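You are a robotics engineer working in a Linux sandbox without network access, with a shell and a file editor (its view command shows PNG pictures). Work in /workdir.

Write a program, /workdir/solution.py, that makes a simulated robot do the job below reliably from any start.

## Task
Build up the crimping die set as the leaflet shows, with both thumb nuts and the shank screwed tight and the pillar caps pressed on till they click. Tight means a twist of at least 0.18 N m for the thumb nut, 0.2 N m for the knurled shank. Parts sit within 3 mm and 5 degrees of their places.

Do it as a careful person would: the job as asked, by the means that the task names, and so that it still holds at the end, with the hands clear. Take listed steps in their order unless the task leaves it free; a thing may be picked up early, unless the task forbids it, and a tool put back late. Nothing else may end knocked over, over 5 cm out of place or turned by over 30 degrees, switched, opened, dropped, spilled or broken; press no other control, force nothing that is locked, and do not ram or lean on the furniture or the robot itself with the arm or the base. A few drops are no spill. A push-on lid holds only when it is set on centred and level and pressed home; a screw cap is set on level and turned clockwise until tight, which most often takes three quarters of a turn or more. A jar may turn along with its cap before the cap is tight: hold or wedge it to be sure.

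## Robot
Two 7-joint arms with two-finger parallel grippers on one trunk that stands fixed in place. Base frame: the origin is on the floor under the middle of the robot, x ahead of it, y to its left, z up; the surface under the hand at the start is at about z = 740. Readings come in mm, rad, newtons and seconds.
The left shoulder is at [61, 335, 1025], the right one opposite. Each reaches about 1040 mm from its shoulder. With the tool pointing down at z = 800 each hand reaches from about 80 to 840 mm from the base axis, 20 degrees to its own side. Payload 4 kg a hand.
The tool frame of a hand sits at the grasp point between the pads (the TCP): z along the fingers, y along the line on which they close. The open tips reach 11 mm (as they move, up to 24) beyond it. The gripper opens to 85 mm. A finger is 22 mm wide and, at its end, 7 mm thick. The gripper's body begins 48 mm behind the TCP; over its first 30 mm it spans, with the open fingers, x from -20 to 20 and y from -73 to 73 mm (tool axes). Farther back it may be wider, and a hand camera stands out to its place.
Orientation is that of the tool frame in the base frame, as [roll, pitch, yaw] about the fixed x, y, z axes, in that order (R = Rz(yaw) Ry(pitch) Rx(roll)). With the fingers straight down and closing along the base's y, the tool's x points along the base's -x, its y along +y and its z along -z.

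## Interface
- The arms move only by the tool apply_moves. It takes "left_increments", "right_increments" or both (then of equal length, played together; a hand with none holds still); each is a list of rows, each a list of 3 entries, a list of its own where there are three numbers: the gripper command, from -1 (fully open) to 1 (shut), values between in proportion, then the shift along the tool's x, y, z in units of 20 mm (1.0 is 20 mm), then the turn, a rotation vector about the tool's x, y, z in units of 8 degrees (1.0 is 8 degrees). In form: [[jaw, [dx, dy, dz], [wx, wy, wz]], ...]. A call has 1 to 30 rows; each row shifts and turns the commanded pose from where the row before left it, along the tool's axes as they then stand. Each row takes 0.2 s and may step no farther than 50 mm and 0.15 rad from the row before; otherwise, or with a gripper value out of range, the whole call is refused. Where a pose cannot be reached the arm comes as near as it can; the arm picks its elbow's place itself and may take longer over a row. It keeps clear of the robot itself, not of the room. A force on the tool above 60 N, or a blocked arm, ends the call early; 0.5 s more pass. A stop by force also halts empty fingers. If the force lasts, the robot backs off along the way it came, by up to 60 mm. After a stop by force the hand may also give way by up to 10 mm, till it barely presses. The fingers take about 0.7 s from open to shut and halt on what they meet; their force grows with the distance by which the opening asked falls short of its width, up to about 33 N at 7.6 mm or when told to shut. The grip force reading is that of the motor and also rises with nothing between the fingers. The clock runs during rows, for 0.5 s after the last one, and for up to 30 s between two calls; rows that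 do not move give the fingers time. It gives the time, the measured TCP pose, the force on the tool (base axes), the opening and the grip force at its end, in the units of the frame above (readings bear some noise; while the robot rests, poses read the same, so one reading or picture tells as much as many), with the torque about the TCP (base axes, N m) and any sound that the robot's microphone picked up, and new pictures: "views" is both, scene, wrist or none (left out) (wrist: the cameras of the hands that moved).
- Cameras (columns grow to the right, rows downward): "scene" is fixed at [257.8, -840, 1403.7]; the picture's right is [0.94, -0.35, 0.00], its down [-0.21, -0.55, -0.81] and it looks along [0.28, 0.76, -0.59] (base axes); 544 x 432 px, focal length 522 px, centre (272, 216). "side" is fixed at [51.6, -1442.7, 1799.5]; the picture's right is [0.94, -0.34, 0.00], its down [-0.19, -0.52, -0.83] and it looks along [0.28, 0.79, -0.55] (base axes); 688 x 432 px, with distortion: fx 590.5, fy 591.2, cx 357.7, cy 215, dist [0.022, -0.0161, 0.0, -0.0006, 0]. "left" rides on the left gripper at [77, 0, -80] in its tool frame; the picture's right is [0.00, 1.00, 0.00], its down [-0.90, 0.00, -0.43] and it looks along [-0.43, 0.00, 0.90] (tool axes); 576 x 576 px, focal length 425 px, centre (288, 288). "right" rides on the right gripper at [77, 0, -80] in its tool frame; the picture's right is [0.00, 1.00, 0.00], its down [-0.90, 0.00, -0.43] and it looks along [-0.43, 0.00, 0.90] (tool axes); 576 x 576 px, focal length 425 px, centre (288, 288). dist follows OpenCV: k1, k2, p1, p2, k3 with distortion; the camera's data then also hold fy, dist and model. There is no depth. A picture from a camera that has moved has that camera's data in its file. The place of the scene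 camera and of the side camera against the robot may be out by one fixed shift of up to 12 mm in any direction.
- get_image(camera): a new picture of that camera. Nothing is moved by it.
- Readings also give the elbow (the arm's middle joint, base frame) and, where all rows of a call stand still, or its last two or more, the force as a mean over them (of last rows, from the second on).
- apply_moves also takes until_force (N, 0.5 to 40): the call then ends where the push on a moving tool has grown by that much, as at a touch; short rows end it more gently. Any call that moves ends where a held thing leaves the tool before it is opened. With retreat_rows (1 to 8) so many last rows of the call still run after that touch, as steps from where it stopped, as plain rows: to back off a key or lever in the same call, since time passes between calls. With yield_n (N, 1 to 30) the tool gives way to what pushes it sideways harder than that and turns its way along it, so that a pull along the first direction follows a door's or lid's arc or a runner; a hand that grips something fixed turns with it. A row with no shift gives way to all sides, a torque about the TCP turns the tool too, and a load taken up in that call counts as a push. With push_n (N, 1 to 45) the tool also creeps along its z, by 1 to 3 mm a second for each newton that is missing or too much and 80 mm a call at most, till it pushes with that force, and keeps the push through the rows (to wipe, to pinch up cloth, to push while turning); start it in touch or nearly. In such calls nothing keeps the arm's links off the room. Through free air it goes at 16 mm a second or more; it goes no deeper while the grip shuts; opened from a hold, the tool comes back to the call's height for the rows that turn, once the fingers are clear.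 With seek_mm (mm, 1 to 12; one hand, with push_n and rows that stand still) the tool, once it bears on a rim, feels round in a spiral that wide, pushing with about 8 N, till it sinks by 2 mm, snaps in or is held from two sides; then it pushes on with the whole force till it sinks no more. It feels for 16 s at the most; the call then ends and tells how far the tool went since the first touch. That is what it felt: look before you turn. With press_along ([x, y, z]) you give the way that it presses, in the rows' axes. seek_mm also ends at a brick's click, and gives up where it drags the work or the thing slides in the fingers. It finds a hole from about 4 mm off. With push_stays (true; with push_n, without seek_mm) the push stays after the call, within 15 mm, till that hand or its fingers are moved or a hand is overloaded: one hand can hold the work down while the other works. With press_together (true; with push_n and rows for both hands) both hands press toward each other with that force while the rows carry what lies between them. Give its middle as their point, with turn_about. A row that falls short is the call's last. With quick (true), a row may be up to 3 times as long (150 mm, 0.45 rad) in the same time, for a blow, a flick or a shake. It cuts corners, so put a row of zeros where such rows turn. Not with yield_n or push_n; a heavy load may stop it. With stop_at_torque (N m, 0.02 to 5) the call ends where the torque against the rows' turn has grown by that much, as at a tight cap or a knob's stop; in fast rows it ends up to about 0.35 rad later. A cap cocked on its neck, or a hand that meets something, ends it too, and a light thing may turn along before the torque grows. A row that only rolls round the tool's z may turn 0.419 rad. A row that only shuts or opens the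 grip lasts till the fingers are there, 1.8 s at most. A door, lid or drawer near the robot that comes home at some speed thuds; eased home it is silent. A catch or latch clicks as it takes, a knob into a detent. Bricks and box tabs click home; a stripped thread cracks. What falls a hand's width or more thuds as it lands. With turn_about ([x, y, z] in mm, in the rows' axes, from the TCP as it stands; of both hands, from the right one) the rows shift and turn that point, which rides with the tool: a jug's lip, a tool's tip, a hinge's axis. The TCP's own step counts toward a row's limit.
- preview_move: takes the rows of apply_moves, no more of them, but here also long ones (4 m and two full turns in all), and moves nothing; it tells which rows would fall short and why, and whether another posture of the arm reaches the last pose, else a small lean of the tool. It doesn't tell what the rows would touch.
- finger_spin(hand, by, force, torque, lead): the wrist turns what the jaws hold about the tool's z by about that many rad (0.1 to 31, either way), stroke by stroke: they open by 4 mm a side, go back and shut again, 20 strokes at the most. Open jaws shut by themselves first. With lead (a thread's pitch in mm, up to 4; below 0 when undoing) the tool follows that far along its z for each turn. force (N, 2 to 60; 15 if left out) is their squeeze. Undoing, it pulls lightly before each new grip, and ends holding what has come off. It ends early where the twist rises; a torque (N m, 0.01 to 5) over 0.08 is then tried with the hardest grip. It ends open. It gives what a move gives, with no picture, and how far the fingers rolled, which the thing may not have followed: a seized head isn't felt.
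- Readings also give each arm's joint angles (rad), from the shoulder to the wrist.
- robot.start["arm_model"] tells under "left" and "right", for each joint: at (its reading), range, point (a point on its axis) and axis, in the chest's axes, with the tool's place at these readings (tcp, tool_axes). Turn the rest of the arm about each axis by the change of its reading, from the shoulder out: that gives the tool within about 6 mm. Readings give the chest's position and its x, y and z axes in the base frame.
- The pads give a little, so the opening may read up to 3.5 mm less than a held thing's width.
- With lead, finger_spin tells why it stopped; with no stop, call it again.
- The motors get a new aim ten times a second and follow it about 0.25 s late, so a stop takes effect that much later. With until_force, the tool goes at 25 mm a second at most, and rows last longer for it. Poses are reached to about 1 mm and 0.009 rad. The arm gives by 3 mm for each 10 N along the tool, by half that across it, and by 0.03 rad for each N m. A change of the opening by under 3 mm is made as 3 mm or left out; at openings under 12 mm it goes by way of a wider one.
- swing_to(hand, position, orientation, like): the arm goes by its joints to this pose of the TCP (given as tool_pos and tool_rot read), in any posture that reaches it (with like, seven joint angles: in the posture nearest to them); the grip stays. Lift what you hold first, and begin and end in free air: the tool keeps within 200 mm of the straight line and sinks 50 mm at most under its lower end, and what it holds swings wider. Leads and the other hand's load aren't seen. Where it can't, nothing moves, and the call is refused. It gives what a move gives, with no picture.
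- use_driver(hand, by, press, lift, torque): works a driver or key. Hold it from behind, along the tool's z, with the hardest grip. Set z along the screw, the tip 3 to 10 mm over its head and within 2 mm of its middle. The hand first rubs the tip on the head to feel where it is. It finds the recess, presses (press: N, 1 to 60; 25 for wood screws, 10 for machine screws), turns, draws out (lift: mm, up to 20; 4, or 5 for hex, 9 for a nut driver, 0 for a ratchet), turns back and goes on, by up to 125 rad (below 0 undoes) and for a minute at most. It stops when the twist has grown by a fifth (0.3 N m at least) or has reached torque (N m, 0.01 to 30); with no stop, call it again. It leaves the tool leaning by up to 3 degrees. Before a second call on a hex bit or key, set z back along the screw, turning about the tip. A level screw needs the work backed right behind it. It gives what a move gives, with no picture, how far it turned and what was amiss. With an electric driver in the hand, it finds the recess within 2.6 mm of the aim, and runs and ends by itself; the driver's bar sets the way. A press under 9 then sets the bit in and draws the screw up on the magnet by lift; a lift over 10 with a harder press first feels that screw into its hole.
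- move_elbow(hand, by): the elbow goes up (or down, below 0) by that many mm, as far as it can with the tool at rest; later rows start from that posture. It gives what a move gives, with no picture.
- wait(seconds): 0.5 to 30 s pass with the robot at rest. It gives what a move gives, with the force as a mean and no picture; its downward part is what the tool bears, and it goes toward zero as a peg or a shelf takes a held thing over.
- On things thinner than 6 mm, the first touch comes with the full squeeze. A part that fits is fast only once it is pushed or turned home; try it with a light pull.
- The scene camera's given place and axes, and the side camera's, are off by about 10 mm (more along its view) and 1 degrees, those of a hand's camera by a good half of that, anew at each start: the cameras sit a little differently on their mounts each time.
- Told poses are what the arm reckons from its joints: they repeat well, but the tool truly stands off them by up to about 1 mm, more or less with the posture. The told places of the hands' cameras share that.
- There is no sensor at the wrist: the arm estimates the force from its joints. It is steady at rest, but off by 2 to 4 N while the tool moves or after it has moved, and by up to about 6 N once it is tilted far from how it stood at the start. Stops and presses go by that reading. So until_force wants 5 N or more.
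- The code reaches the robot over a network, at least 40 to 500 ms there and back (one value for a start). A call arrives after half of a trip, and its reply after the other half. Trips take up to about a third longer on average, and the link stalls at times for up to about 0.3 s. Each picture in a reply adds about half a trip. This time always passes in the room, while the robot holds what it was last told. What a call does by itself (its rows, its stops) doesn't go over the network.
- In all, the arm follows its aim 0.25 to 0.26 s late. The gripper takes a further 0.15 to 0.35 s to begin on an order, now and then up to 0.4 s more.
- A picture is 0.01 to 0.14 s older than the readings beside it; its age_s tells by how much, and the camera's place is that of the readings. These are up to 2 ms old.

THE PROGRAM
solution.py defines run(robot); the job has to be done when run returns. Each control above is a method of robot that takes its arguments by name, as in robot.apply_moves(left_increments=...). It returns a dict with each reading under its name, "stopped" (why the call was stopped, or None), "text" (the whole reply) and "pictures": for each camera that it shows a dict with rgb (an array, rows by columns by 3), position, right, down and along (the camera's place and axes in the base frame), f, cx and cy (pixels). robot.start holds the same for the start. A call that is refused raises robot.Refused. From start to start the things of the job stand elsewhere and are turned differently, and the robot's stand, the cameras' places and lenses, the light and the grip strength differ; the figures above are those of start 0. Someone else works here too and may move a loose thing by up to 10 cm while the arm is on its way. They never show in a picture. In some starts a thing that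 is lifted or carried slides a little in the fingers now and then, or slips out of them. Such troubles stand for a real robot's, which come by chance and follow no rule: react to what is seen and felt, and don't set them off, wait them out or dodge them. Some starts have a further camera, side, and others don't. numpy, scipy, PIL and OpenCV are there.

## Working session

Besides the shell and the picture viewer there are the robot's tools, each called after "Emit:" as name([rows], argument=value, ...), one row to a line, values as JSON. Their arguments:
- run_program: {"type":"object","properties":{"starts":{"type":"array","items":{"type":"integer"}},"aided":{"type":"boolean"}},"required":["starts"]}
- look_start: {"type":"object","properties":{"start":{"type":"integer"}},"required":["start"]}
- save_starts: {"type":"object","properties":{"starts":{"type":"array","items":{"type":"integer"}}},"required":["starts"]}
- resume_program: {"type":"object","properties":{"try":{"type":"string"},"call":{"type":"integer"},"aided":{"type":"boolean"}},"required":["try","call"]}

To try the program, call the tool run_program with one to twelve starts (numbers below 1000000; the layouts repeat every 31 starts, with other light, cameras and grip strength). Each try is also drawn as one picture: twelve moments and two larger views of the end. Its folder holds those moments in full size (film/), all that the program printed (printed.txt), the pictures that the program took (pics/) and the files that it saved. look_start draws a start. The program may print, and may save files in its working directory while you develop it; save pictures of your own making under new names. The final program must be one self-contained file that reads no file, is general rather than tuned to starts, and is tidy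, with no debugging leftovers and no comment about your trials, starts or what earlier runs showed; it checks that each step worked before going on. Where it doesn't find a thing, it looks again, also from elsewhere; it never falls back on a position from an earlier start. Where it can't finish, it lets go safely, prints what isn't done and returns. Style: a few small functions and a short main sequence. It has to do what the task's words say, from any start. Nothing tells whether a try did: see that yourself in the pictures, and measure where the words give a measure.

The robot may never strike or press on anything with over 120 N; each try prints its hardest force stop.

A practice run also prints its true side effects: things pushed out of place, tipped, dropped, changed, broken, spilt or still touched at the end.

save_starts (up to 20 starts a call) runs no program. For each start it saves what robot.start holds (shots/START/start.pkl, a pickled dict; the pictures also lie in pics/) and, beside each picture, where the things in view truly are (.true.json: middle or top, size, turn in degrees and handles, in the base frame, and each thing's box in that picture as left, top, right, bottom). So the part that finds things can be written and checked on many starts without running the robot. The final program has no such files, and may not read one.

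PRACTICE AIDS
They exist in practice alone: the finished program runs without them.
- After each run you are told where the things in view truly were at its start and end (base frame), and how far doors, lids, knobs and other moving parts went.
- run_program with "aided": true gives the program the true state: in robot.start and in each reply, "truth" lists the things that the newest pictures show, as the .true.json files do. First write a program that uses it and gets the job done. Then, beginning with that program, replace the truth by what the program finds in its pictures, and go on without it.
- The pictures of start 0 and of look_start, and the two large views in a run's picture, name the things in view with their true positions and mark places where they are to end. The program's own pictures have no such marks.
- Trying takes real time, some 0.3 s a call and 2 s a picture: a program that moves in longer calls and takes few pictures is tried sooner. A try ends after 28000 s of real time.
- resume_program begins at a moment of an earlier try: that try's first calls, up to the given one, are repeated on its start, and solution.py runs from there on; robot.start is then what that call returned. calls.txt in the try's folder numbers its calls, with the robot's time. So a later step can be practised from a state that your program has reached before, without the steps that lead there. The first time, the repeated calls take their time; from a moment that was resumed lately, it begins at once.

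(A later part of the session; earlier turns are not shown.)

```bash
cd /workdir/dev && cat src/30_arm.py src/40_calib.py
```

```text
# ---------------------------------------------------------------- the arms

DOWN = turn("y", 180)                   # fingers down, the camera on the robot's side
WIDE, SHUT = 85.0, 0.0
HIGH = 1060.0                           # the hands rest and look round at this height
UPPER_ARM, FOREARM, WRIST = 421, 314, 309.5     # shoulder to elbow to wrist to TCP
ARM_SPAN = 255, 727                     # how near to the shoulder and how far from it the wrist may be


class Setback(Exception):
    """Something did not work out; what comes next has to start with a fresh look."""


def glide(start, end, step=30.0, about=0.0):
    """Evenly spaced poses after start up to end, turning about the vertical by roughly about."""
    _, _, z, w = Rotation.from_matrix(end[:3, :3] @ start[:3, :3].T).as_quat(canonical=True)
    yaw = about + (np.degrees(2 * np.arctan2(z, w)) - about + 180) % 360 - 180
    tilt, way = offset(turn("z", yaw) @ start, end) * (0, 0, 0, 1, 1, 1), (end - start)[:3, 3]
    count = int(max(norm(way) / step, (abs(yaw) + norm(tilt)) / 8)) + 1
    return [moved_to(turn("z", s * yaw) @ start @ nudge(s * tilt), start[:3, 3] + s * way)
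            for s in np.arange(1, count + 1) / count]


class Arm:
    def __init__(self, robot, side):
        self.robot, self.side, self.sign = robot, side, 1 if side == "left" else -1
        self.reply, self.sounds = robot.start, ""
        joints = robot.start["arm_model"][side]["point"]
        self.shoulder = np.add(robot.start["chest position"], [*joints[0][:2], joints[1][2]])
        self.aim, self.jaws = self.pose, WIDE       # what the arm and the gripper were last told
        self.mount_error = np.eye(4)
        self.rest = shift(420, self.sign * 400, HIGH) @ turn("z", self.sign * 90) @ DOWN

    def reading(self, name):
        return self.reply[f"{self.side}_{name}"]

    @property
    def pose(self):
        return frame(self.reading("tool_pos"), Rotation.from_euler("xyz", self.reading("tool_rot")))

    @property
    def opening(self):
        return self.reading("width")

    def stretch(self, pose):
        """From the shoulder to the wrist."""
        return pose[:3, 3] - WRIST * pose[:3, 2] - self.shoulder

    def twist(self, pose):
        """Roughly how far the wrist is rolled from the middle of its range, which is half a turn each way."""
        x, y, _ = self.stretch(pose)
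        return np.degrees(np.arctan2(-pose[0, 1], pose[1, 1]) - np.arctan2(y, x)) % 360 - 180

    def bend(self, pose):
        """Roughly how far the hand is bent down from the forearm; at 0 the wrist would flip over."""
        stretch = self.stretch(pose)
        span, outward = norm(stretch), unit(stretch * (1, 1, 0))
        corner = np.arccos(np.clip((FOREARM ** 2 + span ** 2 - UPPER_ARM ** 2) / (2 * FOREARM * span), -1, 1))
        return np.degrees(np.arctan2(-pose[2, 2], pose[:3, 2] @ outward) + np.arcsin(stretch[2] / span) - corner)

    def reaches(self, pose):
        return ARM_SPAN[0] < norm(self.stretch(pose)) < ARM_SPAN[1] and abs(self.twist(pose)) < 160 and self.bend(pose) > 3

    def strain(self, pose):
        return (abs(self.twist(pose)) / 150 + max(0, norm(self.stretch(pose)) - 670) / 30
                + max(0, 20 - self.bend(pose)) / 4)

    def drawn_in(self, pose):
        """The pose, shifted level and rolled by as little as brings it within reach."""
        *level, rise = self.stretch(pose)
        least, most = np.sqrt(np.maximum(np.square(ARM_SPAN) - rise ** 2, 0))
        pose = shift(*(np.clip(norm(level), least, most) - norm(level)) * unit(np.array(level))) @ pose
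        return pose @ turn("z", self.twist(pose) - np.clip(self.twist(pose), -165, 165))

    def path(self, start, end):
        """The straightest way between two poses that the arm's reach and the wrist's range allow."""
        end = self.drawn_in(end)
        return [self.drawn_in(pose) for pose in glide(start, end, about=self.twist(end) - self.twist(start))]

    def rows(self, poses):
        """The rows through the poses, rounded as the robot rounds them, and the pose they lead to."""
        jaw, aim, rows = float(np.clip(1 - 2 * self.jaws / WIDE, -1, 1)), self.aim, []
        for pose in poses:
            way, roll = np.split(offset(aim, pose), 2)
            way, roll = way.round(1), roll.round(2)
            aim = aim @ nudge(np.r_[way, roll])
            rows.append([jaw, (way / 20).tolist(), (roll / 8).tolist()])
        return {f"{self.side}_increments": rows}, aim

    def can_follow(self, legs):
        """Whether the robot says that the arm can go through each of the lists of poses in turn."""
        rows, _ = self.rows([part[-1] for leg in legs for part in np.array_split(leg, 30 // len(legs)) if len(part)])
        try:
            return "fall short" not in self.robot.preview_move(**rows)["text"]
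        except self.robot.Refused:
            return False

    def follow(self, poses, **options):
        """Moves through the poses; tells why the arm stopped early, or None."""
        poses = [pose for start, end in zip([self.aim, *poses], poses) for pose in glide(start, end, 45)]
        for first in range(0, len(poses), 30):
            rows, aim = self.rows(poses[first:first + 30])
            self.reply = self.robot.apply_moves(**rows, **options)
            self.sounds += self.reply.get("heard", "")
            self.aim = self.pose if self.reply["stopped"] or "push_n" in options else aim
            if self.reply["stopped"]:
                break
        if "left the tool" in (self.reply["stopped"] or ""):
            raise Setback(f"a part slipped out of the {self.side} hand")
        return self.reply["stopped"]

    def fly(self, poses):
        """Moves through free air, checks that the hand arrives, and mends a small miss."""
        for way in (poses, poses[-1:]):
            stopped = self.follow([*way, way[-1]])
            miss, skew = map(norm, np.split(offset(self.aim, self.pose), 2))
            if stopped or (miss > 4 and norm(self.reading("force")) > 9):
                raise Setback(f"the {self.side} hand met something")
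            if miss < 1.2 and skew < 1.2:
                return
            note("miss", miss, skew)
            self.aim = self.pose if skew > 1.2 else moved_to(self.aim, self.pose[:3, 3])
        if miss + skew > 8:
            raise Setback(f"the {self.side} hand fell short")

    def lower(self, depth, force=7, step=2.5):
        """Goes straight down by depth or until it feels the force; tells whether it was stopped."""
        above = self.aim
        stopped = self.follow(glide(above, shift(z=-depth) @ above, step), until_force=force)
        if stopped and "row's line" in stopped:
            self.aim = shift(z=self.pose[2, 3] - above[2, 3]) @ above
        return bool(stopped)

    def push_down(self, force, **options):
        self.follow([self.aim] * 25, push_n=force, press_along=(-self.aim[2, :3]).tolist(), **options)

    def grip(self, opening):
        self.jaws = opening
        self.follow([self.aim])

    def look(self):
        self.follow([self.aim])
        return View(self, self.robot.get_image(camera=self.side)["pictures"][self.side])

    def swing(self, pose, bend):
        """Swings to the pose with the elbow up and the wrist bent so far; tells whether it could."""
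        try:
            self.reply = self.robot.swing_to(
                hand=self.side, position=pose[:3, 3].tolist(), like=np.radians([0, 10, 0, 95, 0, bend, 100]).tolist(),
                orientation=Rotation.from_matrix(pose[:3, :3]).as_euler("xyz").tolist())
        except self.robot.Refused:
            return False
        self.aim = pose if norm(offset(pose, self.pose)) < 5 else self.pose
        return True

    def park(self):
        """Swings, from above the work, to the resting place; a wrist that has flipped is straightened first."""
        wrist = shift(*self.rest[:3, 3]) @ shift(z=WRIST)
        if not self.swing(self.rest, 75):
            self.swing(wrist @ turn("y", -70) @ inv(wrist) @ self.rest, 5)
            self.swing(self.rest, 75)


# ---------------------------------------------------------------- calibration

TABLE = 740.0       # roughly; the calibration measures it


def viewpoint(spot, yaw, tilt=0, distance=270):
    """The tool pose that has spot in the middle of the hand camera's picture."""
    return shift(*spot) @ turn("z", yaw) @ DOWN @ turn("y", -tilt) @ shift(0.43 * distance - 77, 0, 80 - 0.9 * distance)


def sight_shoe(view, pixels, yaws=None):
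    """The shoe as one picture shows it, whatever the error of the camera's mount; else None."""
    for depth_error in (0, -12, 12):
        rough = best_overlay(SHOE, UPRIGHT, view, pixels, TABLE + depth_error, yaws)
        shoe = fit(rough, [view], freedom=(30, 30, 10, 1, 1, 20), reaches=(14, 10, 6, 4, 2.5, 2, 2))
        if support(shoe, [view]) > 0.62:
            return shoe
    return None


def find_shoe(arms):
    for (x, y), arm in itertools.product([(520, 80), (600, 0), (600, 200), (400, 200)], arms):
        arm.fly(arm.path(arm.aim, shift(x, arm.sign * y, HIGH) @ DOWN))
        view = arm.look()
        arm.park()
        for paint, pixels, area in patches(view, [], TABLE):
            if paint == "grey" and 9000 < area < 50000 and (shoe := sight_shoe(view, pixels)):
                return shoe
    raise Setback("the die shoe was not found")


def solve_mount(arm, sightings, shoe):
    """Sets the arm's mount error so that all sightings put the shoe in one place, and gives that shoe."""
    marks = []
    for view, seen in sightings:
        points, pixels, _ = view.edges(seen)
        marks.append((view, placed(inv(seen.pose), points[::20]), pixels[::20]))

    def shoe_pose(guess):
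        return shift(*guess[6:8], TABLE + guess[8]) @ turn("z", guess[9])

    def misfit(guess):
        arm.mount_error = nudge(guess[:6])
        errors = [view.project(placed(shoe_pose(guess), points)) - pixels for view, points, pixels in marks]
        return np.r_[np.vstack(errors).ravel() / 3, guess[:3] / 8, guess[3:6] / 0.6, guess[8] / 0.3]

    best = least_squares(misfit, np.r_[np.zeros(6), shoe.pose[:2, 3], 0, heading(shoe.pose)]).x
    arm.mount_error = nudge(best[:6])
    return Thing(SHOE, shoe_pose(best))


def calibrate(arm, shoe):
    """Looks at the shoe from all round to learn how the arm's camera really sits."""
    views = []
    for yaw, tilt, x, y in ((0, 20, 0, 0), (0, 0, -20, 70), (0, 0, -20, -70), (90, 0, 0, 0), (180, 0, 0, 0), (270, 0, 0, 0)):
        spot = shoe.pose[:3, 3] + (x, arm.sign * y, 20)
        arm.fly(arm.path(arm.aim, viewpoint(spot, arm.sign * yaw, tilt)))
        views.append(arm.look())
    arm.park()
    for needed in (2, 5):
        sightings = [(view, seen) for view in views
                     if (seen := sight_shoe(view, view.project(shoe.points), [heading(shoe.pose)]))]
        if len(sightings) < needed:
            raise Setback(f"the {arm.side} hand's camera could not be calibrated on the shoe")
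        shoe = solve_mount(arm, sightings, shoe)
    return shoe
```

```bash
cd /workdir/dev && cat src/50_bench.py
```

```text
# ---------------------------------------------------------------- the bench

LOOKOUTS = ((350, 400), (520, 420), (690, 400), (690, 120), (520, 120), (350, 120))


def find_leaflet(views, floor, cell=3):
    """The leaflet's board and foot, from where its long lower edge ends the view of the mat."""
    spots = np.stack(np.mgrid[600:1200:cell, -800:800:cell, floor:floor + 1], -1)[:, :, 0]
    mat, hidden = np.zeros((2, *spots.shape[:2]), bool)
    for view in views:
        pixels = np.float32(view.project(spots))
        for ground, mask in ((mat, view.paints["mat"]), (hidden, ~view.paints["mat"])):
            ground |= cv2.remap(np.uint8(mask & ~view.cover([view.fingers], 12)), pixels, None, cv2.INTER_NEAREST) > 0
    around = np.stack(np.mgrid[-240:241:cell, -240:241:cell, :1], -1)[:, :, 0]
    matches = []
    for yaw in range(-30, 31, 2):
        x, y, _ = np.moveaxis(placed(turn("z", -yaw), around), 2, 0)
        pattern = np.where((x > 0) & (abs(y) < 210), -1, 1) * ((abs(x) < 25) & (abs(y) < 235))
        score = cv2.filter2D(np.where(mat, 1.0, -1.0 * hidden), -1, pattern / np.count_nonzero(pattern))
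        matches.append((score.max(), shift(*spots.reshape(-1, 3)[score.argmax()]) @ turn("z", yaw)))
    score, pose = max(matches, key=lambda match: match[0])
    return [Thing(FOOT, pose), Thing(BOARD, pose @ turn("y", -63))] if score > 0.5 else []


def best_views(thing, views, others, count=4):
    """The nearest few of the views that show most of a thing."""
    points = thing.points[::5]
    near = sorted(views, key=lambda view: norm(view.eye - thing.middle))
    return list(itertools.islice((view for view in near if view.shows(points, others).mean() > 0.6), count))


def identify(kinds, view, pixels, views, known, floor):
    """The resting thing that explains a patch of one picture best in all pictures, or None."""
    best, most = None, 0
    for kind in kinds:
        for attitude in (UPRIGHT, *kind.tumbles):
            thing = best_overlay(kind, attitude, view, pixels, floor)
            if witnesses := best_views(thing, views, known):
                thing = fit(fit(thing, [view], known, reaches=(3, 2)), witnesses, known)
                score = evidence(thing, witnesses, known)
                if score > most and likeness(thing, witnesses, known) > 0.47:
                    best, most = thing, score
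    return best


def strange_edges(view, known):
    """A picture's edge maps without the edges of the known things."""
    mask = np.zeros(view.edge_maps.shape, np.uint8)
    for thing in known:
        _, pixels, normals = view.edges(thing, known)
        columns, rows = np.round(pixels).astype(int).T
        mask[(compass(normals) + [[-1], [0], [1]]) % 8, rows, columns] = 1
    mask = np.array([cv2.dilate(layer, np.ones((5, 5), np.uint8)) for layer in mask]) > 0
    mask |= view.cover([view.fingers], 10) | view.cover([thing for thing in known if thing.shape.radius < 40], 1)
    return np.float32(view.edge_maps * ~mask)


def rough_poses(kind, views, maps, die_set):
    """For each way that a part might lie on the die set: how well it overlays the maps where it does so best, and the part there."""
    shoe = die_set[0]
    grid = np.mgrid[-140:141:2.5, -90:91:2.5, :1].reshape(3, -1).T @ shoe.pose[:3, :3].T
    levels = {round(thing.pose[2, 3] + 2 * thing.shape.boxes[0][1][2]) for thing in die_set if thing.shape.radius > 40}
    maps = [np.array([cv2.GaussianBlur(layer, (0, 0), 1.5) for layer in layers]) for layers in maps]
    for attitude, level in itertools.product((UPRIGHT, *kind.tumbles), {shoe.bottom, *levels}):
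        for yaw in range(0, 360, 360 if kind.round and abs(attitude[2, 2]) > 0.99 else int(400 / kind.shape.radius)):
            thing, scores = resting(kind, turn("z", yaw) @ attitude, *shoe.pose[:2, 3], level), 0
            for view, layers in zip(views, maps):
                points, _, normals = view.edges(thing)
                some = slice(None, None, len(points) // 30 + 1)
                at = np.clip(view.project(points[some] + grid[:, None]) + 0.5, 0, 2 * view.centre).astype(int)
                scores += layers[compass(normals[some]), at[..., 1], at[..., 0]].sum(1) / (len(points[some]) + 1)
            yield scores.max(), Thing(kind, shift(*grid[scores.argmax()]) @ thing.pose)


def search_die_set(kind, views, known, die_set):
    """A part that has fallen on the die set or against it, however it lies; else None."""
    maps = [strange_edges(view, known) for view in views]
    dice = np.random.default_rng(0)

    def refined(thing):
        thing, score = fit(thing, views, known, (10, 10, 10, 30, 30, 30), reaches=(8, 5, 3, 2)), 0
        for view, layers in zip(views, maps):
            _, pixels, normals = view.edges(thing, known)
            columns, rows = np.round(pixels).astype(int).T
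            score += layers[compass(normals), rows, columns].sum()
        solid = all(thing.gap(other, 1) > -4.5 for other in known)
        return solid * min(2 * score, score + evidence(thing, views, known)), thing

    def jiggled(thing):
        step = dice.normal(size=6) * np.repeat([2.5, 300 / kind.shape.radius], 3)
        return Thing(kind, shift(*thing.middle) @ nudge(step) @ shift(*-thing.middle) @ thing.pose)

    best = [refined(thing) for _, thing in nlargest(30, rough_poses(kind, views, maps, die_set), itemgetter(0))]
    for keep in (12, 8, 6, 4, 3, 2):
        best = [max([leader] + [refined(jiggled(leader[1])) for _ in range(4)], key=itemgetter(0))
                for leader in nlargest(keep, best, itemgetter(0))]
    score, thing = max(best, key=itemgetter(0))
    note("die set search", thing.middle, lean(thing.pose), score, support(thing, views, known))
    return thing if score > 3 * kind.shape.radius and support(thing, views, known) > 0.55 else None


class Bench:
    """What is known of the work place, and the ways through it."""

    def __init__(self, arms):
        self.arms, self.shoe = arms, find_shoe(arms)
        for arm in arms:
            self.shoe = calibrate(arm, self.shoe)
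        self.floor = self.shoe.pose[2, 3]
        self.leaflet, self.built, self.loose = [], [], []

    def things(self, but=None):
        return [thing for thing in (self.shoe, *self.built, *self.loose, *self.leaflet) if thing is not but]

    def loose_parts(self):
        return [thing for thing in self.loose if thing.kind in PARTS]

    def stands(self, thing):
        """Whether a thing stands on the table the right way up."""
        return lean(thing.pose) < 3 and thing.bottom < self.floor + 2

    def missing(self):
        return [kind for kind in (STAND, *PARTS) if sum(thing.kind is kind for thing in self.things()) < kind.count]

    def raised(self, tool, load=None):
        """The pose, raised until the hand and its load (given in the tool frame) clear the die set."""
        bottom = min(hand(tool, SHUT).bottom, Thing(load.kind, tool @ load.pose).bottom if load else np.inf)
        top = max(thing.points[:, 2].max() for thing in (self.shoe, *self.built))
        return shift(z=max(0, top + 15 - bottom)) @ tool

    def route(self, arm, start, end, load=None):
        """Three legs: straight up, across (bowing round the leaflet if need be), and straight down."""
        direct = [self.raised(pose, load) for pose in arm.path(self.raised(start, load), self.raised(end, load))]
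        for bow in (0, 60, 120, 180):
            across = [shift(x=-bow * np.sin(angle)) @ pose for angle, pose in zip(np.linspace(np.pi, 0, len(direct)), direct)]
            if all(hand(pose, WIDE).gap(thing) > 8 for pose in across[::2] for thing in self.leaflet):
                break
        legs = glide(start, self.raised(start, load), 20), across, glide(across[-1], end, 20)
        return [[arm.drawn_in(pose) for pose in leg] for leg in legs]

    def travel(self, arm, end, load=None):
        for other in self.arms:
            if other is not arm:
                self.withdraw(other)
        arm.fly(sum(self.route(arm, arm.aim, end, load), []))

    def withdraw(self, arm):
        if norm(offset(arm.rest, arm.aim)) > 10:
            arm.follow(sum(self.route(arm, arm.aim, arm.rest), []))
            arm.park()

    def looks(self, arm, poses):
        """Pictures from those of the poses that are clear of the leaflet."""
        views = []
        for pose in map(arm.drawn_in, poses):
            if all(hand(pose, WIDE).gap(thing) > 15 for thing in self.leaflet):
                self.travel(arm, self.raised(pose))
                arm.jaws = WIDE
                views.append(arm.look())
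        return views

    def close_looks(self, spot):
        arm = min(self.arms, key=lambda arm: norm(arm.shoulder - spot))
        return self.looks(arm, [viewpoint(spot, arm.sign * yaw) for yaw in (20, 80, 140, 280)])

    def take_stock(self, views):
        """Adds the loose things that the pictures show and that are not known yet."""
        for view in views:
            for paint, pixels, area in patches(view, self.things(), self.floor):
                kinds = [kind for kind in (STAND, *PARTS)
                         if kind.paint == paint and 0.1 * kind.shape.radius ** 2 < area < 20000]
                thing = identify(kinds, view, pixels, views, self.things(), self.floor)
                if thing and all(thing.gap(other) > -2 for other in self.things()):
                    self.loose.append(thing)

    def find_fallen(self, goal):
        """Looks on the die set for the part that was bound for goal, which may also be in its place."""
        views, known = self.close_looks(self.shoe.pose[:3, 3] + (0, 0, 40)), self.things()
        part = max((fit(Thing(goal.kind, shift(z=up) @ goal.pose), views, known, (0.5, 0.5, 2, 0.3, 0.3, 1)) for up in (0, 3, 6)),
                   key=lambda thing: evidence(thing, views, known))
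        note("at goal?", offset(goal.pose, part.pose), support(part, views, known), evidence(part, views, known))
        if support(part, views, known) < 0.6:
            part = search_die_set(goal.kind, views, known, [self.shoe, *self.built])
        self.loose += [part] if part else []

    def survey(self, goal=None):
        """Finds all loose things afresh, from more sides while some are missing."""
        former, self.loose, views = self.loose, [], []
        for yaw in (0, 70, 270):
            for arm in self.arms:
                views += self.looks(arm, [shift(x, arm.sign * y, HIGH) @ turn("z", arm.sign * (yaw + y / 12)) @ DOWN
                                          for x, y in LOOKOUTS])
            self.leaflet = self.leaflet or find_leaflet(views, self.floor)
            self.take_stock(views)
            for thing in self.loose[:]:
                moved = former and all(norm(thing.middle - other.middle) > 3 for other in former)
                others = self.things(but=thing)
                if moved or lean(thing.pose) > 5 or likeness(thing, best_views(thing, views, others), others) < 0.6:
                    self.loose.remove(thing)
                    self.take_stock(self.close_looks(thing.middle))
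            if goal and goal.kind in self.missing():
                self.find_fallen(goal)
            if not self.missing():
                break
        for arm in self.arms:
            self.withdraw(arm)
```

```bash
cd /workdir/dev && cat src/60_plan.py
```

```text
# ---------------------------------------------------------------- planning

@dataclass
class Step:
    kind: Kind
    places: list            # in the shoe's frame
    grip: float             # the height on the part at which the pads bear
    lead_in: float          # how far above its place the part meets what guides it
    sunk: float = 0.0       # how deep it sits in what surrounds it
    proud: float = 0.0      # how far above its place it rests until it is screwed or pressed down
    torque: float = 0.0     # N m, for a part that is screwed


LEAFLET = (
    Step(ANVIL, pair(22, 18, 12), grip=15, lead_in=8, sunk=8),
    Step(GUIDE, [(0, -32, 20)], grip=7, lead_in=22),
    Step(NUT, pair(40, -32, 30), grip=13, lead_in=12, proud=6, torque=0.18),
    Step(SPRING, pair(70, 18, 20), grip=34, lead_in=75),
    Step(PLATE, [(0, 18, 65)], grip=10, lead_in=30),
    Step(PUNCH, pair(22, 18, 43), grip=43, lead_in=36, sunk=36),
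    Step(BACKING, [(0, 18, 89)], grip=7, lead_in=22),
    Step(SHANK, [(0, 18, 99)], grip=20, lead_in=12, proud=7.5, torque=0.2),
    Step(CAP, pair(70, 18, 83), grip=13, lead_in=12, proud=1.2),
)
STEPS = {step.kind: step for step in LEAFLET}
HOVER = 45          # how far above a part the hand stops for a last look


@dataclass
class Move:
    """One carry of a loose part."""
    part: Thing
    arm: Arm
    hold: np.ndarray        # the tool in the part's frame
    start: Thing
    end: Thing
    fits: bool              # whether it ends on the die set; else on the table
    spare: float            # how much wider than the part the jaws open to take it
    cost: float

    @property
    def load(self):
        return Thing(self.part.kind, inv(self.hold))

    @property
    def width(self):
        return width_between_pads(self.part.kind, self.hold)

    def room_from(self, thing):
        return min(hand(end.pose @ self.hold, self.width + self.spare).gap(thing) for end in (self.start, self.end))


def width_between_pads(kind, hold):
    return np.ptp(kind.shape.points @ hold[:3, 1])


def deepest_hold(kind, axes, stands):
    """The hold along axes that has the grip point deepest between the pads while the finger tips stay
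    off the ground at each stand (a pose of the part, and how deep it is sunk there); else None."""
    grip = STEPS[kind].grip if axes[2, 2] < 0.3 else 2 * kind.shape.middle[2] - STEPS[kind].grip
    grounds = [(pose, Thing(kind, pose).bottom + sunk) for pose, sunk in stands]
    width = width_between_pads(kind, axes)
    outline = np.array([(*corner, 0) for corner in corners(0, 0, 22, width + 22)])
    bites = itertools.product(np.arange(8, 1.9, -0.5), sorted(range(-9, 10), key=abs))
    for depth, aside in sorted(bites, key=lambda bite: -min(bite[0], 11 - abs(bite[1]))):
        tips = shift(z=grip) @ axes @ shift(aside, 0, depth)
        if all(placed(pose @ tips, outline)[:, 2].min() > ground + 1.8 for pose, ground in grounds):
            return tips @ shift(z=-tip_reach(width))
    return None


def awkwardness(bench, arm, thing, hold, opening, others, rise):
    """How awkward it is to come straight down on a thing from rise above it; infinite where it cannot be done."""
    tool = thing.pose @ hold
    if not arm.reaches(tool) or not arm.reaches(shift(z=rise) @ tool):
        return np.inf
    near = [other for other in others if other.distance(tool[None, :3, 3]) < 250]
    lowest = hand(tool, opening)
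    if lowest.bottom < bench.floor + 1 or any(lowest.gap(other) < 1 for other in near):
        return np.inf
    top = bench.raised(tool, Thing(thing.kind, inv(hold)))
    way_up = [hand(arm.drawn_in(pose), opening) for pose in (shift(z=6) @ tool, *glide(tool, top, 50)[:-1])]
    room = min([12] + [rising.gap(other) for rising in way_up for other in near])
    eye = placed(tool, np.array([77, 0, -80]))
    hidden = sum(other.hides(thing.points[::4] + (0, 0, 10), eye, 3).mean() for other in near)
    return 20 / room + 5 * hidden + arm.strain(tool) if room > 1 else np.inf


def easiest(bench, arm, things, hold, opening, others, rise=HOVER):
    costs = [awkwardness(bench, arm, thing, hold, opening, others, rise) for thing in things]
    return min(costs), things[np.argmin(costs)]


def grips(part, ends, leans):
    """Each way to turn the hand to a part: its least slant, the part, the hand's axes in the
    part's frame, and the poses of the part at start and end in which the hand comes from above."""
    def suited(things, axes):
        rising = np.array([(thing.pose @ axes)[2, :3] for thing in things])
        good = (rising[:, 2] < -0.5) & (abs(rising[:, 1]) < min(0.6, abs(rising[:, 1]).min() + 0.1))
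        return list(itertools.compress(things, good)), np.degrees(np.arccos(min(1, -rising[good, 2].min(initial=0))))

    twins = part.twins()
    for sideways, tilt in itertools.product((0,) if part.kind.round else (0, 90), range(-175, 181, 5)):
        axes = turn("z", sideways) @ DOWN @ turn("y", tilt)
        (starts, first), (stops, last) = suited(twins, axes), suited(ends, axes)
        if starts and stops and width_between_pads(part.kind, axes) < WIDE - 15:
            yield from ((round(max(first, last)) + 6 * abs(side), part, axes @ turn("x", side), starts, stops) for side in leans)


def moves_with(bench, grip, fits, obstacles):
    slant, part, axes, starts, stops = grip
    step, width = STEPS[part.kind], width_between_pads(part.kind, axes)
    others = [thing for thing in obstacles if thing is not part]
    for arm, sunk in itertools.product(bench.arms, (0,) if bench.stands(part) else (0, 4, 8)):
        hold = deepest_hold(part.kind, axes, [(starts[0].pose, sunk), (stops[0].pose, step.sunk * fits)])
        if hold is None:
            continue
        for spare in (14, 7):
            taking, start = easiest(bench, arm, starts, hold, width + spare, others)
            if taking < np.inf:
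                setting, end = easiest(bench, arm, stops, hold, width + 8, others, step.lead_in + 14 if fits else HOVER)
                if setting < np.inf:
                    yield Move(part, arm, hold, start, end, fits, spare, taking + setting + 28 / spare + slant / 4 + sunk)


def possible_moves(bench, parts, ends, fits, obstacles):
    """The moves that bring one of the parts to one of the ends, roughly the easiest first."""
    waiting, by_slant = [], itemgetter(0)
    ways = sorted((grip for part in parts for grip in grips(part, ends, (0,) if fits else (0, -6, 6))), key=by_slant)
    for slant, alike in itertools.groupby(ways, key=by_slant):
        waiting += [move for grip in alike for move in moves_with(bench, grip, fits, obstacles)]
        waiting.sort(key=lambda move: move.cost)
        while waiting and waiting[0].cost < 14 + slant / 3:
            yield waiting.pop(0)
    yield from waiting


def first_feasible(bench, moves):
    """The first of the moves that the robot says it can make, or None."""
    for move in itertools.islice(moves, 30):
        take, leave = move.start.pose @ move.hold, move.end.pose @ move.hold
        legs = bench.route(move.arm, move.arm.aim, take) + bench.route(move.arm, take, leave, move.load)
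        if move.arm.can_follow(legs):
            return move
    return None


def free_spots(bench):
    """Spots on the table that both arms reach with ease, the roomiest first."""
    def room(spot):
        return min(130, *(thing.distance(np.array([[*spot, bench.floor]])) for thing in bench.things()))

    spots = itertools.product(range(380, 541, 40), range(-160, 161, 40))
    return sorted(spots, key=lambda spot: norm(np.subtract(spot, (480, 0))) / 10 - room(spot))


def moves_aside(bench, parts, obstacles):
    """The moves that leave one of the parts on a free spot of the table, and no less upright."""
    for part in parts:
        attitudes = [a for a in (UPRIGHT, *part.kind.tumbles) if -115 < lean(a) - lean(part.pose) < 10]
        for attitude, spot in itertools.product(attitudes, free_spots(bench)[:9:3]):
            ends = [resting(part.kind, turn("z", yaw) @ attitude @ turn("z", half), *spot, bench.floor)
                    for yaw in range(0, 360, 30) for half in ((0,) if attitude is UPRIGHT else (0, 180))]
            if ends := [end for end in ends if all(end.gap(thing) > 10 for thing in bench.things(but=part))]:
                yield from itertools.islice(possible_moves(bench, [part], ends, False, obstacles), 5)


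def hemmed_in(bench, part):
    """Whether a part will be hard to get at once the die set has grown beside it."""
    earlier = [goal for goal in goals(bench) if PARTS.index(goal.kind) < PARTS.index(part.kind)]
    if len(earlier) <= len(bench.built) or not bench.stands(part) or part.gap(bench.shoe, 110) == 110:
        return False
    ends = [twin for goal in goals(bench) if goal.kind is part.kind for twin in goal.twins()[::3]]
    move = next(possible_moves(bench, [part], ends, True, [bench.shoe, *earlier, *bench.leaflet]), None)
    return not move or move.cost > 22


def goals(bench):
    return [Thing(step.kind, bench.shoe.pose @ shift(*place)) for step in LEAFLET for place in step.places]


def next_move(bench, goal):
    """A move that fits a part, or else one that prepares for it: it sets that part upright or within
    easier reach, or takes another out of the way."""
    hemmed = (part for part in bench.loose_parts() if goal.kind in (SPRING, PLATE) and hemmed_in(bench, part))
    if move := first_feasible(bench, moves_aside(bench, hemmed, bench.things())):
        return move
    parts = sorted((part for part in bench.loose if part.kind is goal.kind), key=lambda part: lean(part.pose))
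    strays = [part for part in parts if part.gap(bench.shoe, 60) < 60 and not bench.stands(part)]
    ready = [part for part in parts if bench.stands(part) and not strays]
    fixed = [thing for thing in bench.things() if thing not in bench.loose_parts()]
    for fits, obstacles in itertools.product((True, False), (bench.things(), fixed)):
        move = first_feasible(bench, possible_moves(bench, ready, goal.twins(), True, obstacles) if fits
                              else moves_aside(bench, strays or parts, obstacles))
        if move and obstacles is fixed:
            in_the_way = [part for part in bench.loose_parts() if part is not move.part and move.room_from(part) < 4]
            move = first_feasible(bench, moves_aside(bench, in_the_way, bench.things()))
        if move:
            return move
    raise Setback(f"no {goal.kind.name} " + ("can be taken where it lies" if parts else "was found"))
```

```bash
cd /workdir/dev && cat src/70_work.py; cat rec.py dbg.py chaos.py c1.py
```

```text
# ---------------------------------------------------------------- handling

CLOSE_UP = (10, 6, 4, 2.5, 2)       # how far, in pixels, the passes of a fit look in a picture from near by
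THREAD_TURNS = 6


def sighted(bench, arm, thing):
    """A loose thing under the hand, exactly where and which way round a new picture shows it."""
    view, others = arm.look(), bench.things()
    seen = fit(thing, [view], others, reaches=CLOSE_UP)
    if any(attitude is OVERTURNED for attitude in thing.kind.tumbles) and arm.jaws != SHUT:
        reverse = Thing(thing.kind, seen.pose @ shift(z=2 * thing.shape.middle[2]) @ OVERTURNED)
        reverse = fit(reverse, [view], others, reaches=CLOSE_UP)
        note("flip", evidence(reverse, [view], others) - evidence(seen, [view], others))
        if evidence(reverse, [view], others) > evidence(seen, [view], others) + 3:
            seen = reverse
    if likeness(seen, [view], others) < 0.3:
        raise Setback(f"the {thing.kind.name} is not where it was expected")
    return seen


def place_seen(bench, view, goal, load=()):
    """The goal's pose by this picture of the punch plate, or of the shoe while the plate is not on."""
    base = next((thing for thing in bench.built if thing.kind is PLATE), bench.shoe)
    others = [*bench.things(but=base), *load]
    seen = fit(base, [view], others, freedom=(2, 2, 0.01, 0.01, 0.01, 1), reaches=CLOSE_UP)
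    if support(seen, [view], others) < 0.4:
        raise Setback(f"the {base.kind.name} is not where it was expected")
    return seen.pose @ inv(base.pose) @ goal.pose


def check_hold(bench, move):
    """Looks at the held part, and corrects the hold if it has slid or turned between the pads."""
    view, kind, others = move.arm.look(), move.start.kind, bench.things()
    if abs(move.arm.opening - move.width) > 4:
        raise Setback(f"the {kind.name} is not in the fingers")
    pads = view.tool @ shift(z=tip_reach(move.width) - 6)
    expected = Thing(kind, view.tool @ inv(move.hold))
    level = turn("z", heading(view.tool @ turn("z", 90)) - 90)
    slid = max((fit(Thing(kind, shift(z=-drop) @ pads @ turn("y", pitch) @ inv(pads) @ expected.pose), [view], others,
                    (0.1, 0.5, 5, 0.1, 0.1, 0.1) if kind.round else (1, 0.5, 5, 0.1, 5, 0.3), level, CLOSE_UP)
                for drop, pitch in itertools.product((0, 3, 6), (0,) if kind.round else (0, -8, 8))),
               key=lambda thing: evidence(thing, [view], others))
    note("hold", offset(moved_to(level, expected.middle), slid.pose @ inv(expected.pose) @ moved_to(level, expected.middle)), support(expected, [view], others), support(slid, [view], others), truth_of(expected, level), move.arm.opening)
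    if support(slid, [view], others) > support(expected, [view], others) + 0.2 and np.abs(slid.points - expected.points).max() > 1.5:
        note("SLID")
        move.hold = inv(slid.pose) @ view.tool
    return view


def take(bench, move):
    """Grips the part; tells False instead if from near by it proves to lie the other way round."""
    arm, name = move.arm, move.part.kind.name
    arm.grip(move.width + move.spare)
    bench.travel(arm, shift(z=HOVER) @ move.start.pose @ move.hold)
    planned, move.start = move.start, sighted(bench, arm, move.start)
    if lean(inv(planned.pose) @ move.start.pose) > 90:
        return False
    arm.fly([shift(z=HOVER) @ move.start.pose @ move.hold])
    if arm.lower(HOVER, force=9, step=5):
        raise Setback(f"the fingers met something on their way to the {name}")
    arm.grip(SHUT)
    if abs(arm.opening - move.width) > 4:
        raise Setback(f"the fingers did not close on the {name}")
    move.start = sighted(bench, arm, move.start)
    move.hold = inv(move.start.pose) @ arm.pose
    return True


def let_go(move):
    move.arm.grip(max(move.width, move.arm.opening) + 8)
    move.arm.follow([shift(z=10) @ move.arm.aim])


def set_down(bench, move, end):
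    """Stands the held part on the table."""
    bench.travel(move.arm, shift(z=20) @ end.pose @ move.hold, move.load)
    check_hold(bench, move)
    move.arm.fly([shift(z=8) @ end.pose @ move.hold])
    move.arm.lower(10, step=1.5)


def seat(bench, move):
    """Lowers the held part into its place, feeling for the way in if it catches."""
    arm, step = move.arm, STEPS[move.part.kind]

    def height():
        return (arm.pose @ inv(move.hold))[2, 3] - move.end.pose[2, 3] - step.proud

    bench.travel(arm, shift(z=step.lead_in + 14) @ move.end.pose @ move.hold, move.load)
    for _ in range(3):
        for clearance in (5, 3):
            view = check_hold(bench, move)
            place = place_seen(bench, view, move.end, [Thing(step.kind, view.tool @ inv(move.hold))])
            above = shift(z=step.lead_in + clearance) @ place @ move.hold
            arm.fly([above])
        for force in (7, 10):
            if height() > 2:
                arm.lower(height() + force / 2, force)
                note("lowered", height(), offset(place, arm.pose @ inv(move.hold)), arm.reading("force"))
        check_hold(bench, move)
        if height() > 2:
            arm.push_down(9, seek_mm=4)
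            note("sought", height(), offset(place, arm.pose @ inv(move.hold)), arm.reply["stopped"])
            check_hold(bench, move)
        if abs(height()) < 2.5:
            return
        arm.follow(glide(arm.aim, shift(z=6) @ above, 10))
    raise Setback(f"the {step.kind.name} would not go into its place")


def carry(bench, move):
    """Makes the move; tells whether the part is then on the die set. One that will not go on is put back."""
    bench.loose.remove(move.part)
    try:
        if not take(bench, move):
            bench.loose.append(move.start)
            return False
        try:
            seat(bench, move) if move.fits else set_down(bench, move, move.end)
        except Setback:
            if move.arm.opening > move.width - 5:
                set_down(bench, move, move.start)
            raise
    finally:
        if move.arm.jaws == SHUT:
            let_go(move)
    if not move.fits:
        move.arm.fly([shift(z=30) @ move.arm.aim])
        bench.loose.append(sighted(bench, move.arm, move.end))
    return move.fits


def runs_of(angles):
    """The angles, five degrees apart, in unbroken runs."""
    return np.split(angles, np.flatnonzero(np.diff(angles) > 5) + 1)


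def plan_strokes(bench, goal):
    """The arm, the hold and the run of angles that give long strokes with little slant."""
    options = []
    for arm, tilt in itertools.product(bench.arms, (0, 8, -8, 16, -16)):
        hold = deepest_hold(goal.kind, DOWN @ turn("y", tilt), [(goal.pose, 0)])
        opening = width_between_pads(goal.kind, hold) + 8
        free = [angle for angle in range(0, 360, 5)
                if arm.reaches(bench.raised(tool := goal.pose @ turn("z", angle) @ hold))
                and all(hand(tool, opening).gap(other) > 2.5 for other in bench.things())]
        run = max(runs_of(np.array(free + [angle + 360 for angle in free])), key=len)[:37]
        options.append((min(len(run), 20) - abs(tilt) / 2 - norm(arm.stretch(goal.pose @ hold)) / 100, arm, hold, run))
    for _, arm, hold, run in sorted(options, key=lambda option: -option[0]):
        poses = [goal.pose @ turn("z", angle) @ hold for angle in run]
        if len(run) > 8 and arm.can_follow(bench.route(arm, arm.aim, poses[0]) + [poses]):
            return arm, hold, run
    raise Setback(f"there is no room to turn the {goal.kind.name}")


def screw_down(bench, goal):
    """Turns the part clockwise, stroke by stroke, until two strokes running have met the torque asked for."""
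    step, (arm, hold, run) = STEPS[goal.kind], plan_strokes(bench, goal)
    width, sweep = width_between_pads(goal.kind, hold), run[-1] - run[0]
    arm.grip(width + 7)
    bench.travel(arm, shift(z=35) @ goal.pose @ turn("z", run.mean()) @ hold)
    place = place_seen(bench, arm.look(), goal, [goal])

    def tool(angle, turned):
        return place @ shift(z=step.proud * max(0, 1 - turned / 360 / THREAD_TURNS)) @ turn("z", angle) @ hold

    arm.fly([shift(z=25) @ tool(run[-1], 0)])
    if arm.lower(25, force=9, step=5):
        raise Setback(f"the fingers met something on their way to the {goal.kind.name}")
    idle, tight_strokes = [], 0
    for turned in range(0, 360 * (THREAD_TURNS + 4), sweep):
        arm.follow(glide(arm.aim, tool(run[-1], turned), about=sweep if turned else 0))
        arm.grip(SHUT)
        if abs(arm.opening - width) > 4:
            raise Setback(f"the fingers did not close on the {goal.kind.name}")
        twists = []
        near_end = turned + sweep > 360 * (THREAD_TURNS - 0.3)
        for angles in np.array_split(np.linspace(0, sweep, 25)[1:], 12 if near_end else 1):
            arm.follow([tool(run[-1] - angle, turned + angle) for angle in angles])
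            twists.append(arm.reading("torque")[2])
        arm.grip(width + 7)
        idle += [arm.reading("torque")[2]] + ([] if near_end else twists)
        if near_end: note("stroke", turned / 360, np.array(twists), np.mean(idle), np.mean(sorted(twists)[-4:]) - np.mean(idle))
        tight = near_end and np.mean(sorted(twists)[-4:]) - np.mean(idle) > step.torque
        tight_strokes = tight_strokes + 1 if tight else 0
        if tight_strokes == 2:
            return arm
    raise Setback(f"the {goal.kind.name} would not come tight")


def press_on(bench, goal):
    """Presses a cap with the shut finger tips, harder and harder, until it clicks."""
    def clicked():
        return any(sound in arm.sounds for arm in bench.arms for sound in ("snap", "click"))

    options = []
    for arm, tilt in itertools.product(bench.arms, (0, 10, -10, 20, -20)):
        hold = shift(z=2 * goal.shape.middle[2]) @ DOWN @ turn("y", tilt) @ shift(11 * np.sign(tilt), 0, -tip_reach(SHUT))
        cost, twin = easiest(bench, arm, goal.twins(), hold, SHUT, bench.things())
        options.append((cost + abs(tilt), arm, twin, hold))
    cost, arm, twin, hold = min(options, key=lambda option: option[0])
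    if cost == np.inf:
        raise Setback(f"there is no room to press the {goal.kind.name}")
    bench.travel(arm, shift(z=20) @ twin.pose @ hold)
    place = place_seen(bench, arm.look(), twin, [goal])
    arm.grip(SHUT)
    arm.fly([shift(z=5) @ place @ hold])
    for force in (20, 30, 40):
        if not clicked():
            arm.lower(8 + force, force)
            note("press", force, offset(place @ hold, arm.pose), arm.reply["stopped"], arm.sounds)
    if not clicked():
        arm.push_down(45)
    arm.follow([shift(z=20) @ arm.aim])
    if not clicked():
        raise Setback(f"the {goal.kind.name} did not click")
    arm.grip(35)
    return arm


def confirm(bench, arm, goal):
    """Checks in a picture that the part sits in its place."""
    arm.fly([shift(z=20) @ arm.aim])
    view = arm.look()
    place = place_seen(bench, view, goal, [goal])
    seen = fit(Thing(goal.kind, place), [view], bench.things(), (0.5, 0.5, 3, 0.5, 0.5, 3), reaches=CLOSE_UP)
    miss = offset(place, seen.pose)
    note("confirm", miss, support(seen, [view], bench.things()))
    if support(seen, [view], bench.things()) < 0.35 or norm(miss[:3]) > 3 or norm(miss[3:]) > 5:
        raise Setback(f"the {goal.kind.name} does not sit in its place")


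def fetch(bench, goal):
    """Brings a loose part to its place, by way of the table where one move will not do. Gives
    the arm that is then above it, or None if the part was there already."""
    for part in bench.loose:
        miss = part.middle - goal.middle
        if part.kind is goal.kind and norm(miss[:2]) < 2 and miss[2] < STEPS[goal.kind].proud + 2 and lean(part.pose) < 4:
            return bench.loose.remove(part)
    for _ in range(8):
        for arm in bench.arms:
            bench.withdraw(arm)
            arm.sounds = ""
        move = next_move(bench, goal)
        if carry(bench, move):
            return move.arm
    raise Setback(f"the {goal.kind.name} could not be brought within reach of its place")


def install(bench, goal, tries=8):
    """Fits, fastens and checks one part; after a setback it looks round and goes on from what it finds."""
    for left in reversed(range(tries)):
        try:
            arm = fetch(bench, goal)
            if STEPS[goal.kind].torque:
                arm = screw_down(bench, goal)
            elif goal.kind is CAP:
                arm = press_on(bench, goal)
            if arm:
                confirm(bench, arm, goal)
            return bench.built.append(goal)
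        except Setback as setback:
            if not left:
                raise
            print(f"{setback}; looking again")
            bench.survey(goal)


def run(robot):
    arms, bench = [Arm(robot, "right"), Arm(robot, "left")], None
    try:
        for arm in arms:
            arm.park()
        bench = Bench(arms)
        bench.survey()
        for goal in goals(bench):
            install(bench, goal)
        print("The die set is built.")
    except (Setback, robot.Refused) as setback:
        to_do = [step.kind.name for step in LEAFLET for _ in step.places][len(bench.built) if bench else 0:]
        print(f"Stopped: {setback}. Not done: {', '.join(to_do)}.")
    for arm in arms if bench else ():
        bench.withdraw(arm)


# ======== dev recorder
import pickle, time
np.set_printoptions(precision=2, suppress=True, linewidth=200, legacy='1.25')
class Rec:
    def __init__(s, robot):
        s._r = robot; s.start = robot.start; s.Refused = robot.Refused; s._n = 0
        s._f = open('rec.pkl', 'wb'); s._dump('start', {}, robot.start)
    def _dump(s, name, k, r):
        r = dict(r)
        if r.get('pictures'):
            r['pictures'] = {c: {a: b for a, b in p.items() if a != 'rgb'} for c, p in r['pictures'].items()}
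        pickle.dump((name, k, r), s._f); s._f.flush()
    def __getattr__(s, name):
        def call(**k):
            r = getattr(s._r, name)(**k); s._n += 1; s._dump(name, k, r); s.last = r; return r
        return call

import builtins
LOG=open('log.txt','w');_R=[None];_Q=[]
def note(*a): builtins.print(f'[{_R[0]._n if _R[0] else 0}]',*[round(float(x),2) if isinstance(x,float) else x for x in a],file=LOG,flush=True)
def print(*a): note('PRINT',*a);_Q.append(a[0]);(not str(a[0]).endswith('again')) and builtins.print(f'[{_R[0]._n}] setbacks {len(_Q)-1}:',str(a[0])[:110])
def brief(t): return f"{t.kind.name.split()[-1] if 'plate' not in t.kind.name else t.kind.name[:4]+'P'}{t.middle.round().astype(int).tolist()}"+(f'L{lean(t.pose):.0f}' if lean(t.pose)>3 else '')
def _wrap(owner,name,after):
    f=owner[name] if isinstance(owner,dict) else getattr(owner,name)
    def g(*a,**k):
        t=time.process_time();r=f(*a,**k);after(r,time.process_time()-t,*a);return r
    if isinstance(owner,dict): owner[name]=g
    else: setattr(owner,name,g)
G=run.__globals__
def _save(b): pickle.dump(dict(n=_R[0]._n,mount={a.side:a.mount_error for a in b.arms},aim={a.side:(a.aim,a.jaws) for a in b.arms},**{k:[(t.kind.name,t.pose) for t in v] for k,v in dict(shoe=[b.shoe],built=b.built,loose=b.loose,leaflet=b.leaflet).items()}),open('states.pkl','ab'))
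def _sv(r,t,b,*a):
    note('SURVEY',round(t),'s',' '.join(map(brief,b.loose)),'missing',[k.name for k in b.missing()]);pickle.dump({a.side:(a.mount_error,b.shoe.pose) for a in b.arms},open('cal.pkl','wb'));_save(b)
_wrap(Bench,'survey',_sv)
_wrap(Bench,'close_looks',lambda r,t,b,s:note('close looks',s,len(r)))
_wrap(G,'calibrate',lambda r,t,a,s:note('cal',a.side,offset(np.eye(4),a.mount_error),offset(np.eye(4),r.pose)[[0,1,2,5]]))
def _nm(m,t,b,goal):
    p=m.part;_save(b);note('== MOVE',brief(p),'->',brief(m.end),'FIT' if m.fits else 'STAGE',m.arm.side,'tilt',round(180-lean(m.hold)),'twist',round(m.arm.twist(m.start.pose@m.hold)),round(m.arm.twist(m.end.pose@m.hold)),'spare',m.spare,'cost',round(m.cost),'cpu',round(t))
_wrap(G,'next_move',_nm)
_wrap(G,'plan_strokes',lambda r,t,*a:note('strokes',r[0].side,'tilt',round(180-lean(r[1])),'sweep',r[2][-1]-r[2][0],'cpu',round(t)))
_wrap(Arm,'can_follow',lambda r,t,*a:r or note('preview no'))
_L=[0]
_wrap(G,'likeness',lambda r,t,*a:_L.__setitem__(0,r))
_wrap(G,'sighted',lambda r,t,b,a,th:note('sighted',offset(th.pose,r.pose)[[0,1,5]],_L[0],'w',a.opening,a.reading('grip_force')))
_run=run
def run(robot):
    _R[0]=Rec(robot);_run(_R[0])
def truth_of(thing,level):
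    T=_R[0].last.get('truth')
    if isinstance(T,dict): T=T.get('things',T)
    try:
        t=min((t for t in T if t['name']==thing.kind.name),key=lambda t:norm(t['centre']-thing.middle))
        return f"TRUE {((t['centre']-thing.middle)@level[:3,:3]).round(1)} tilt {t['tilt']}"
    except Exception as e: return ''
_ff=Bench.find_fallen
def _ff2(b,goal):
    _save(b);note('FALLEN',goal.kind.name);_ff(b,goal)
Bench.find_fallen=_ff2
# dev only: drop parts on purpose to practise the recovery
_tr=Bench.travel;_rng=np.random.default_rng();_n={}
def _travel(b,arm,end,load=None):
    over=load and b.shoe.distance(end[None,:3,3]*(1,1,0)+(0,0,750))<30
    if over and _rng.random()<CHAOS and _n.setdefault(len(b.built),0)<1:
        _n[len(b.built)]+=1
        P=sum(b.route(arm,arm.aim,end,load),[]);P=[q for p0,p1 in zip(P,P[1:]) for q in glide(p0,p1,10)]
        ok=[i for i,p in enumerate(P) if i>4 and (b.shoe.distance(p[None,:3,3]*(1,1,0)+(0,0,750))<15)==OVER] or [len(P)-1]
        i=_rng.choice(ok);arm.fly(P[:i:2]+[P[i]]);note('DROP',load.kind.name,i,len(P));arm.grip(arm.opening+6);arm.follow([arm.aim]*3);arm.grip(SHUT)
        raise Setback('dropped')
    _tr(b,arm,end,load)
Bench.travel=_travel
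CHAOS,OVER=0.4,True
```

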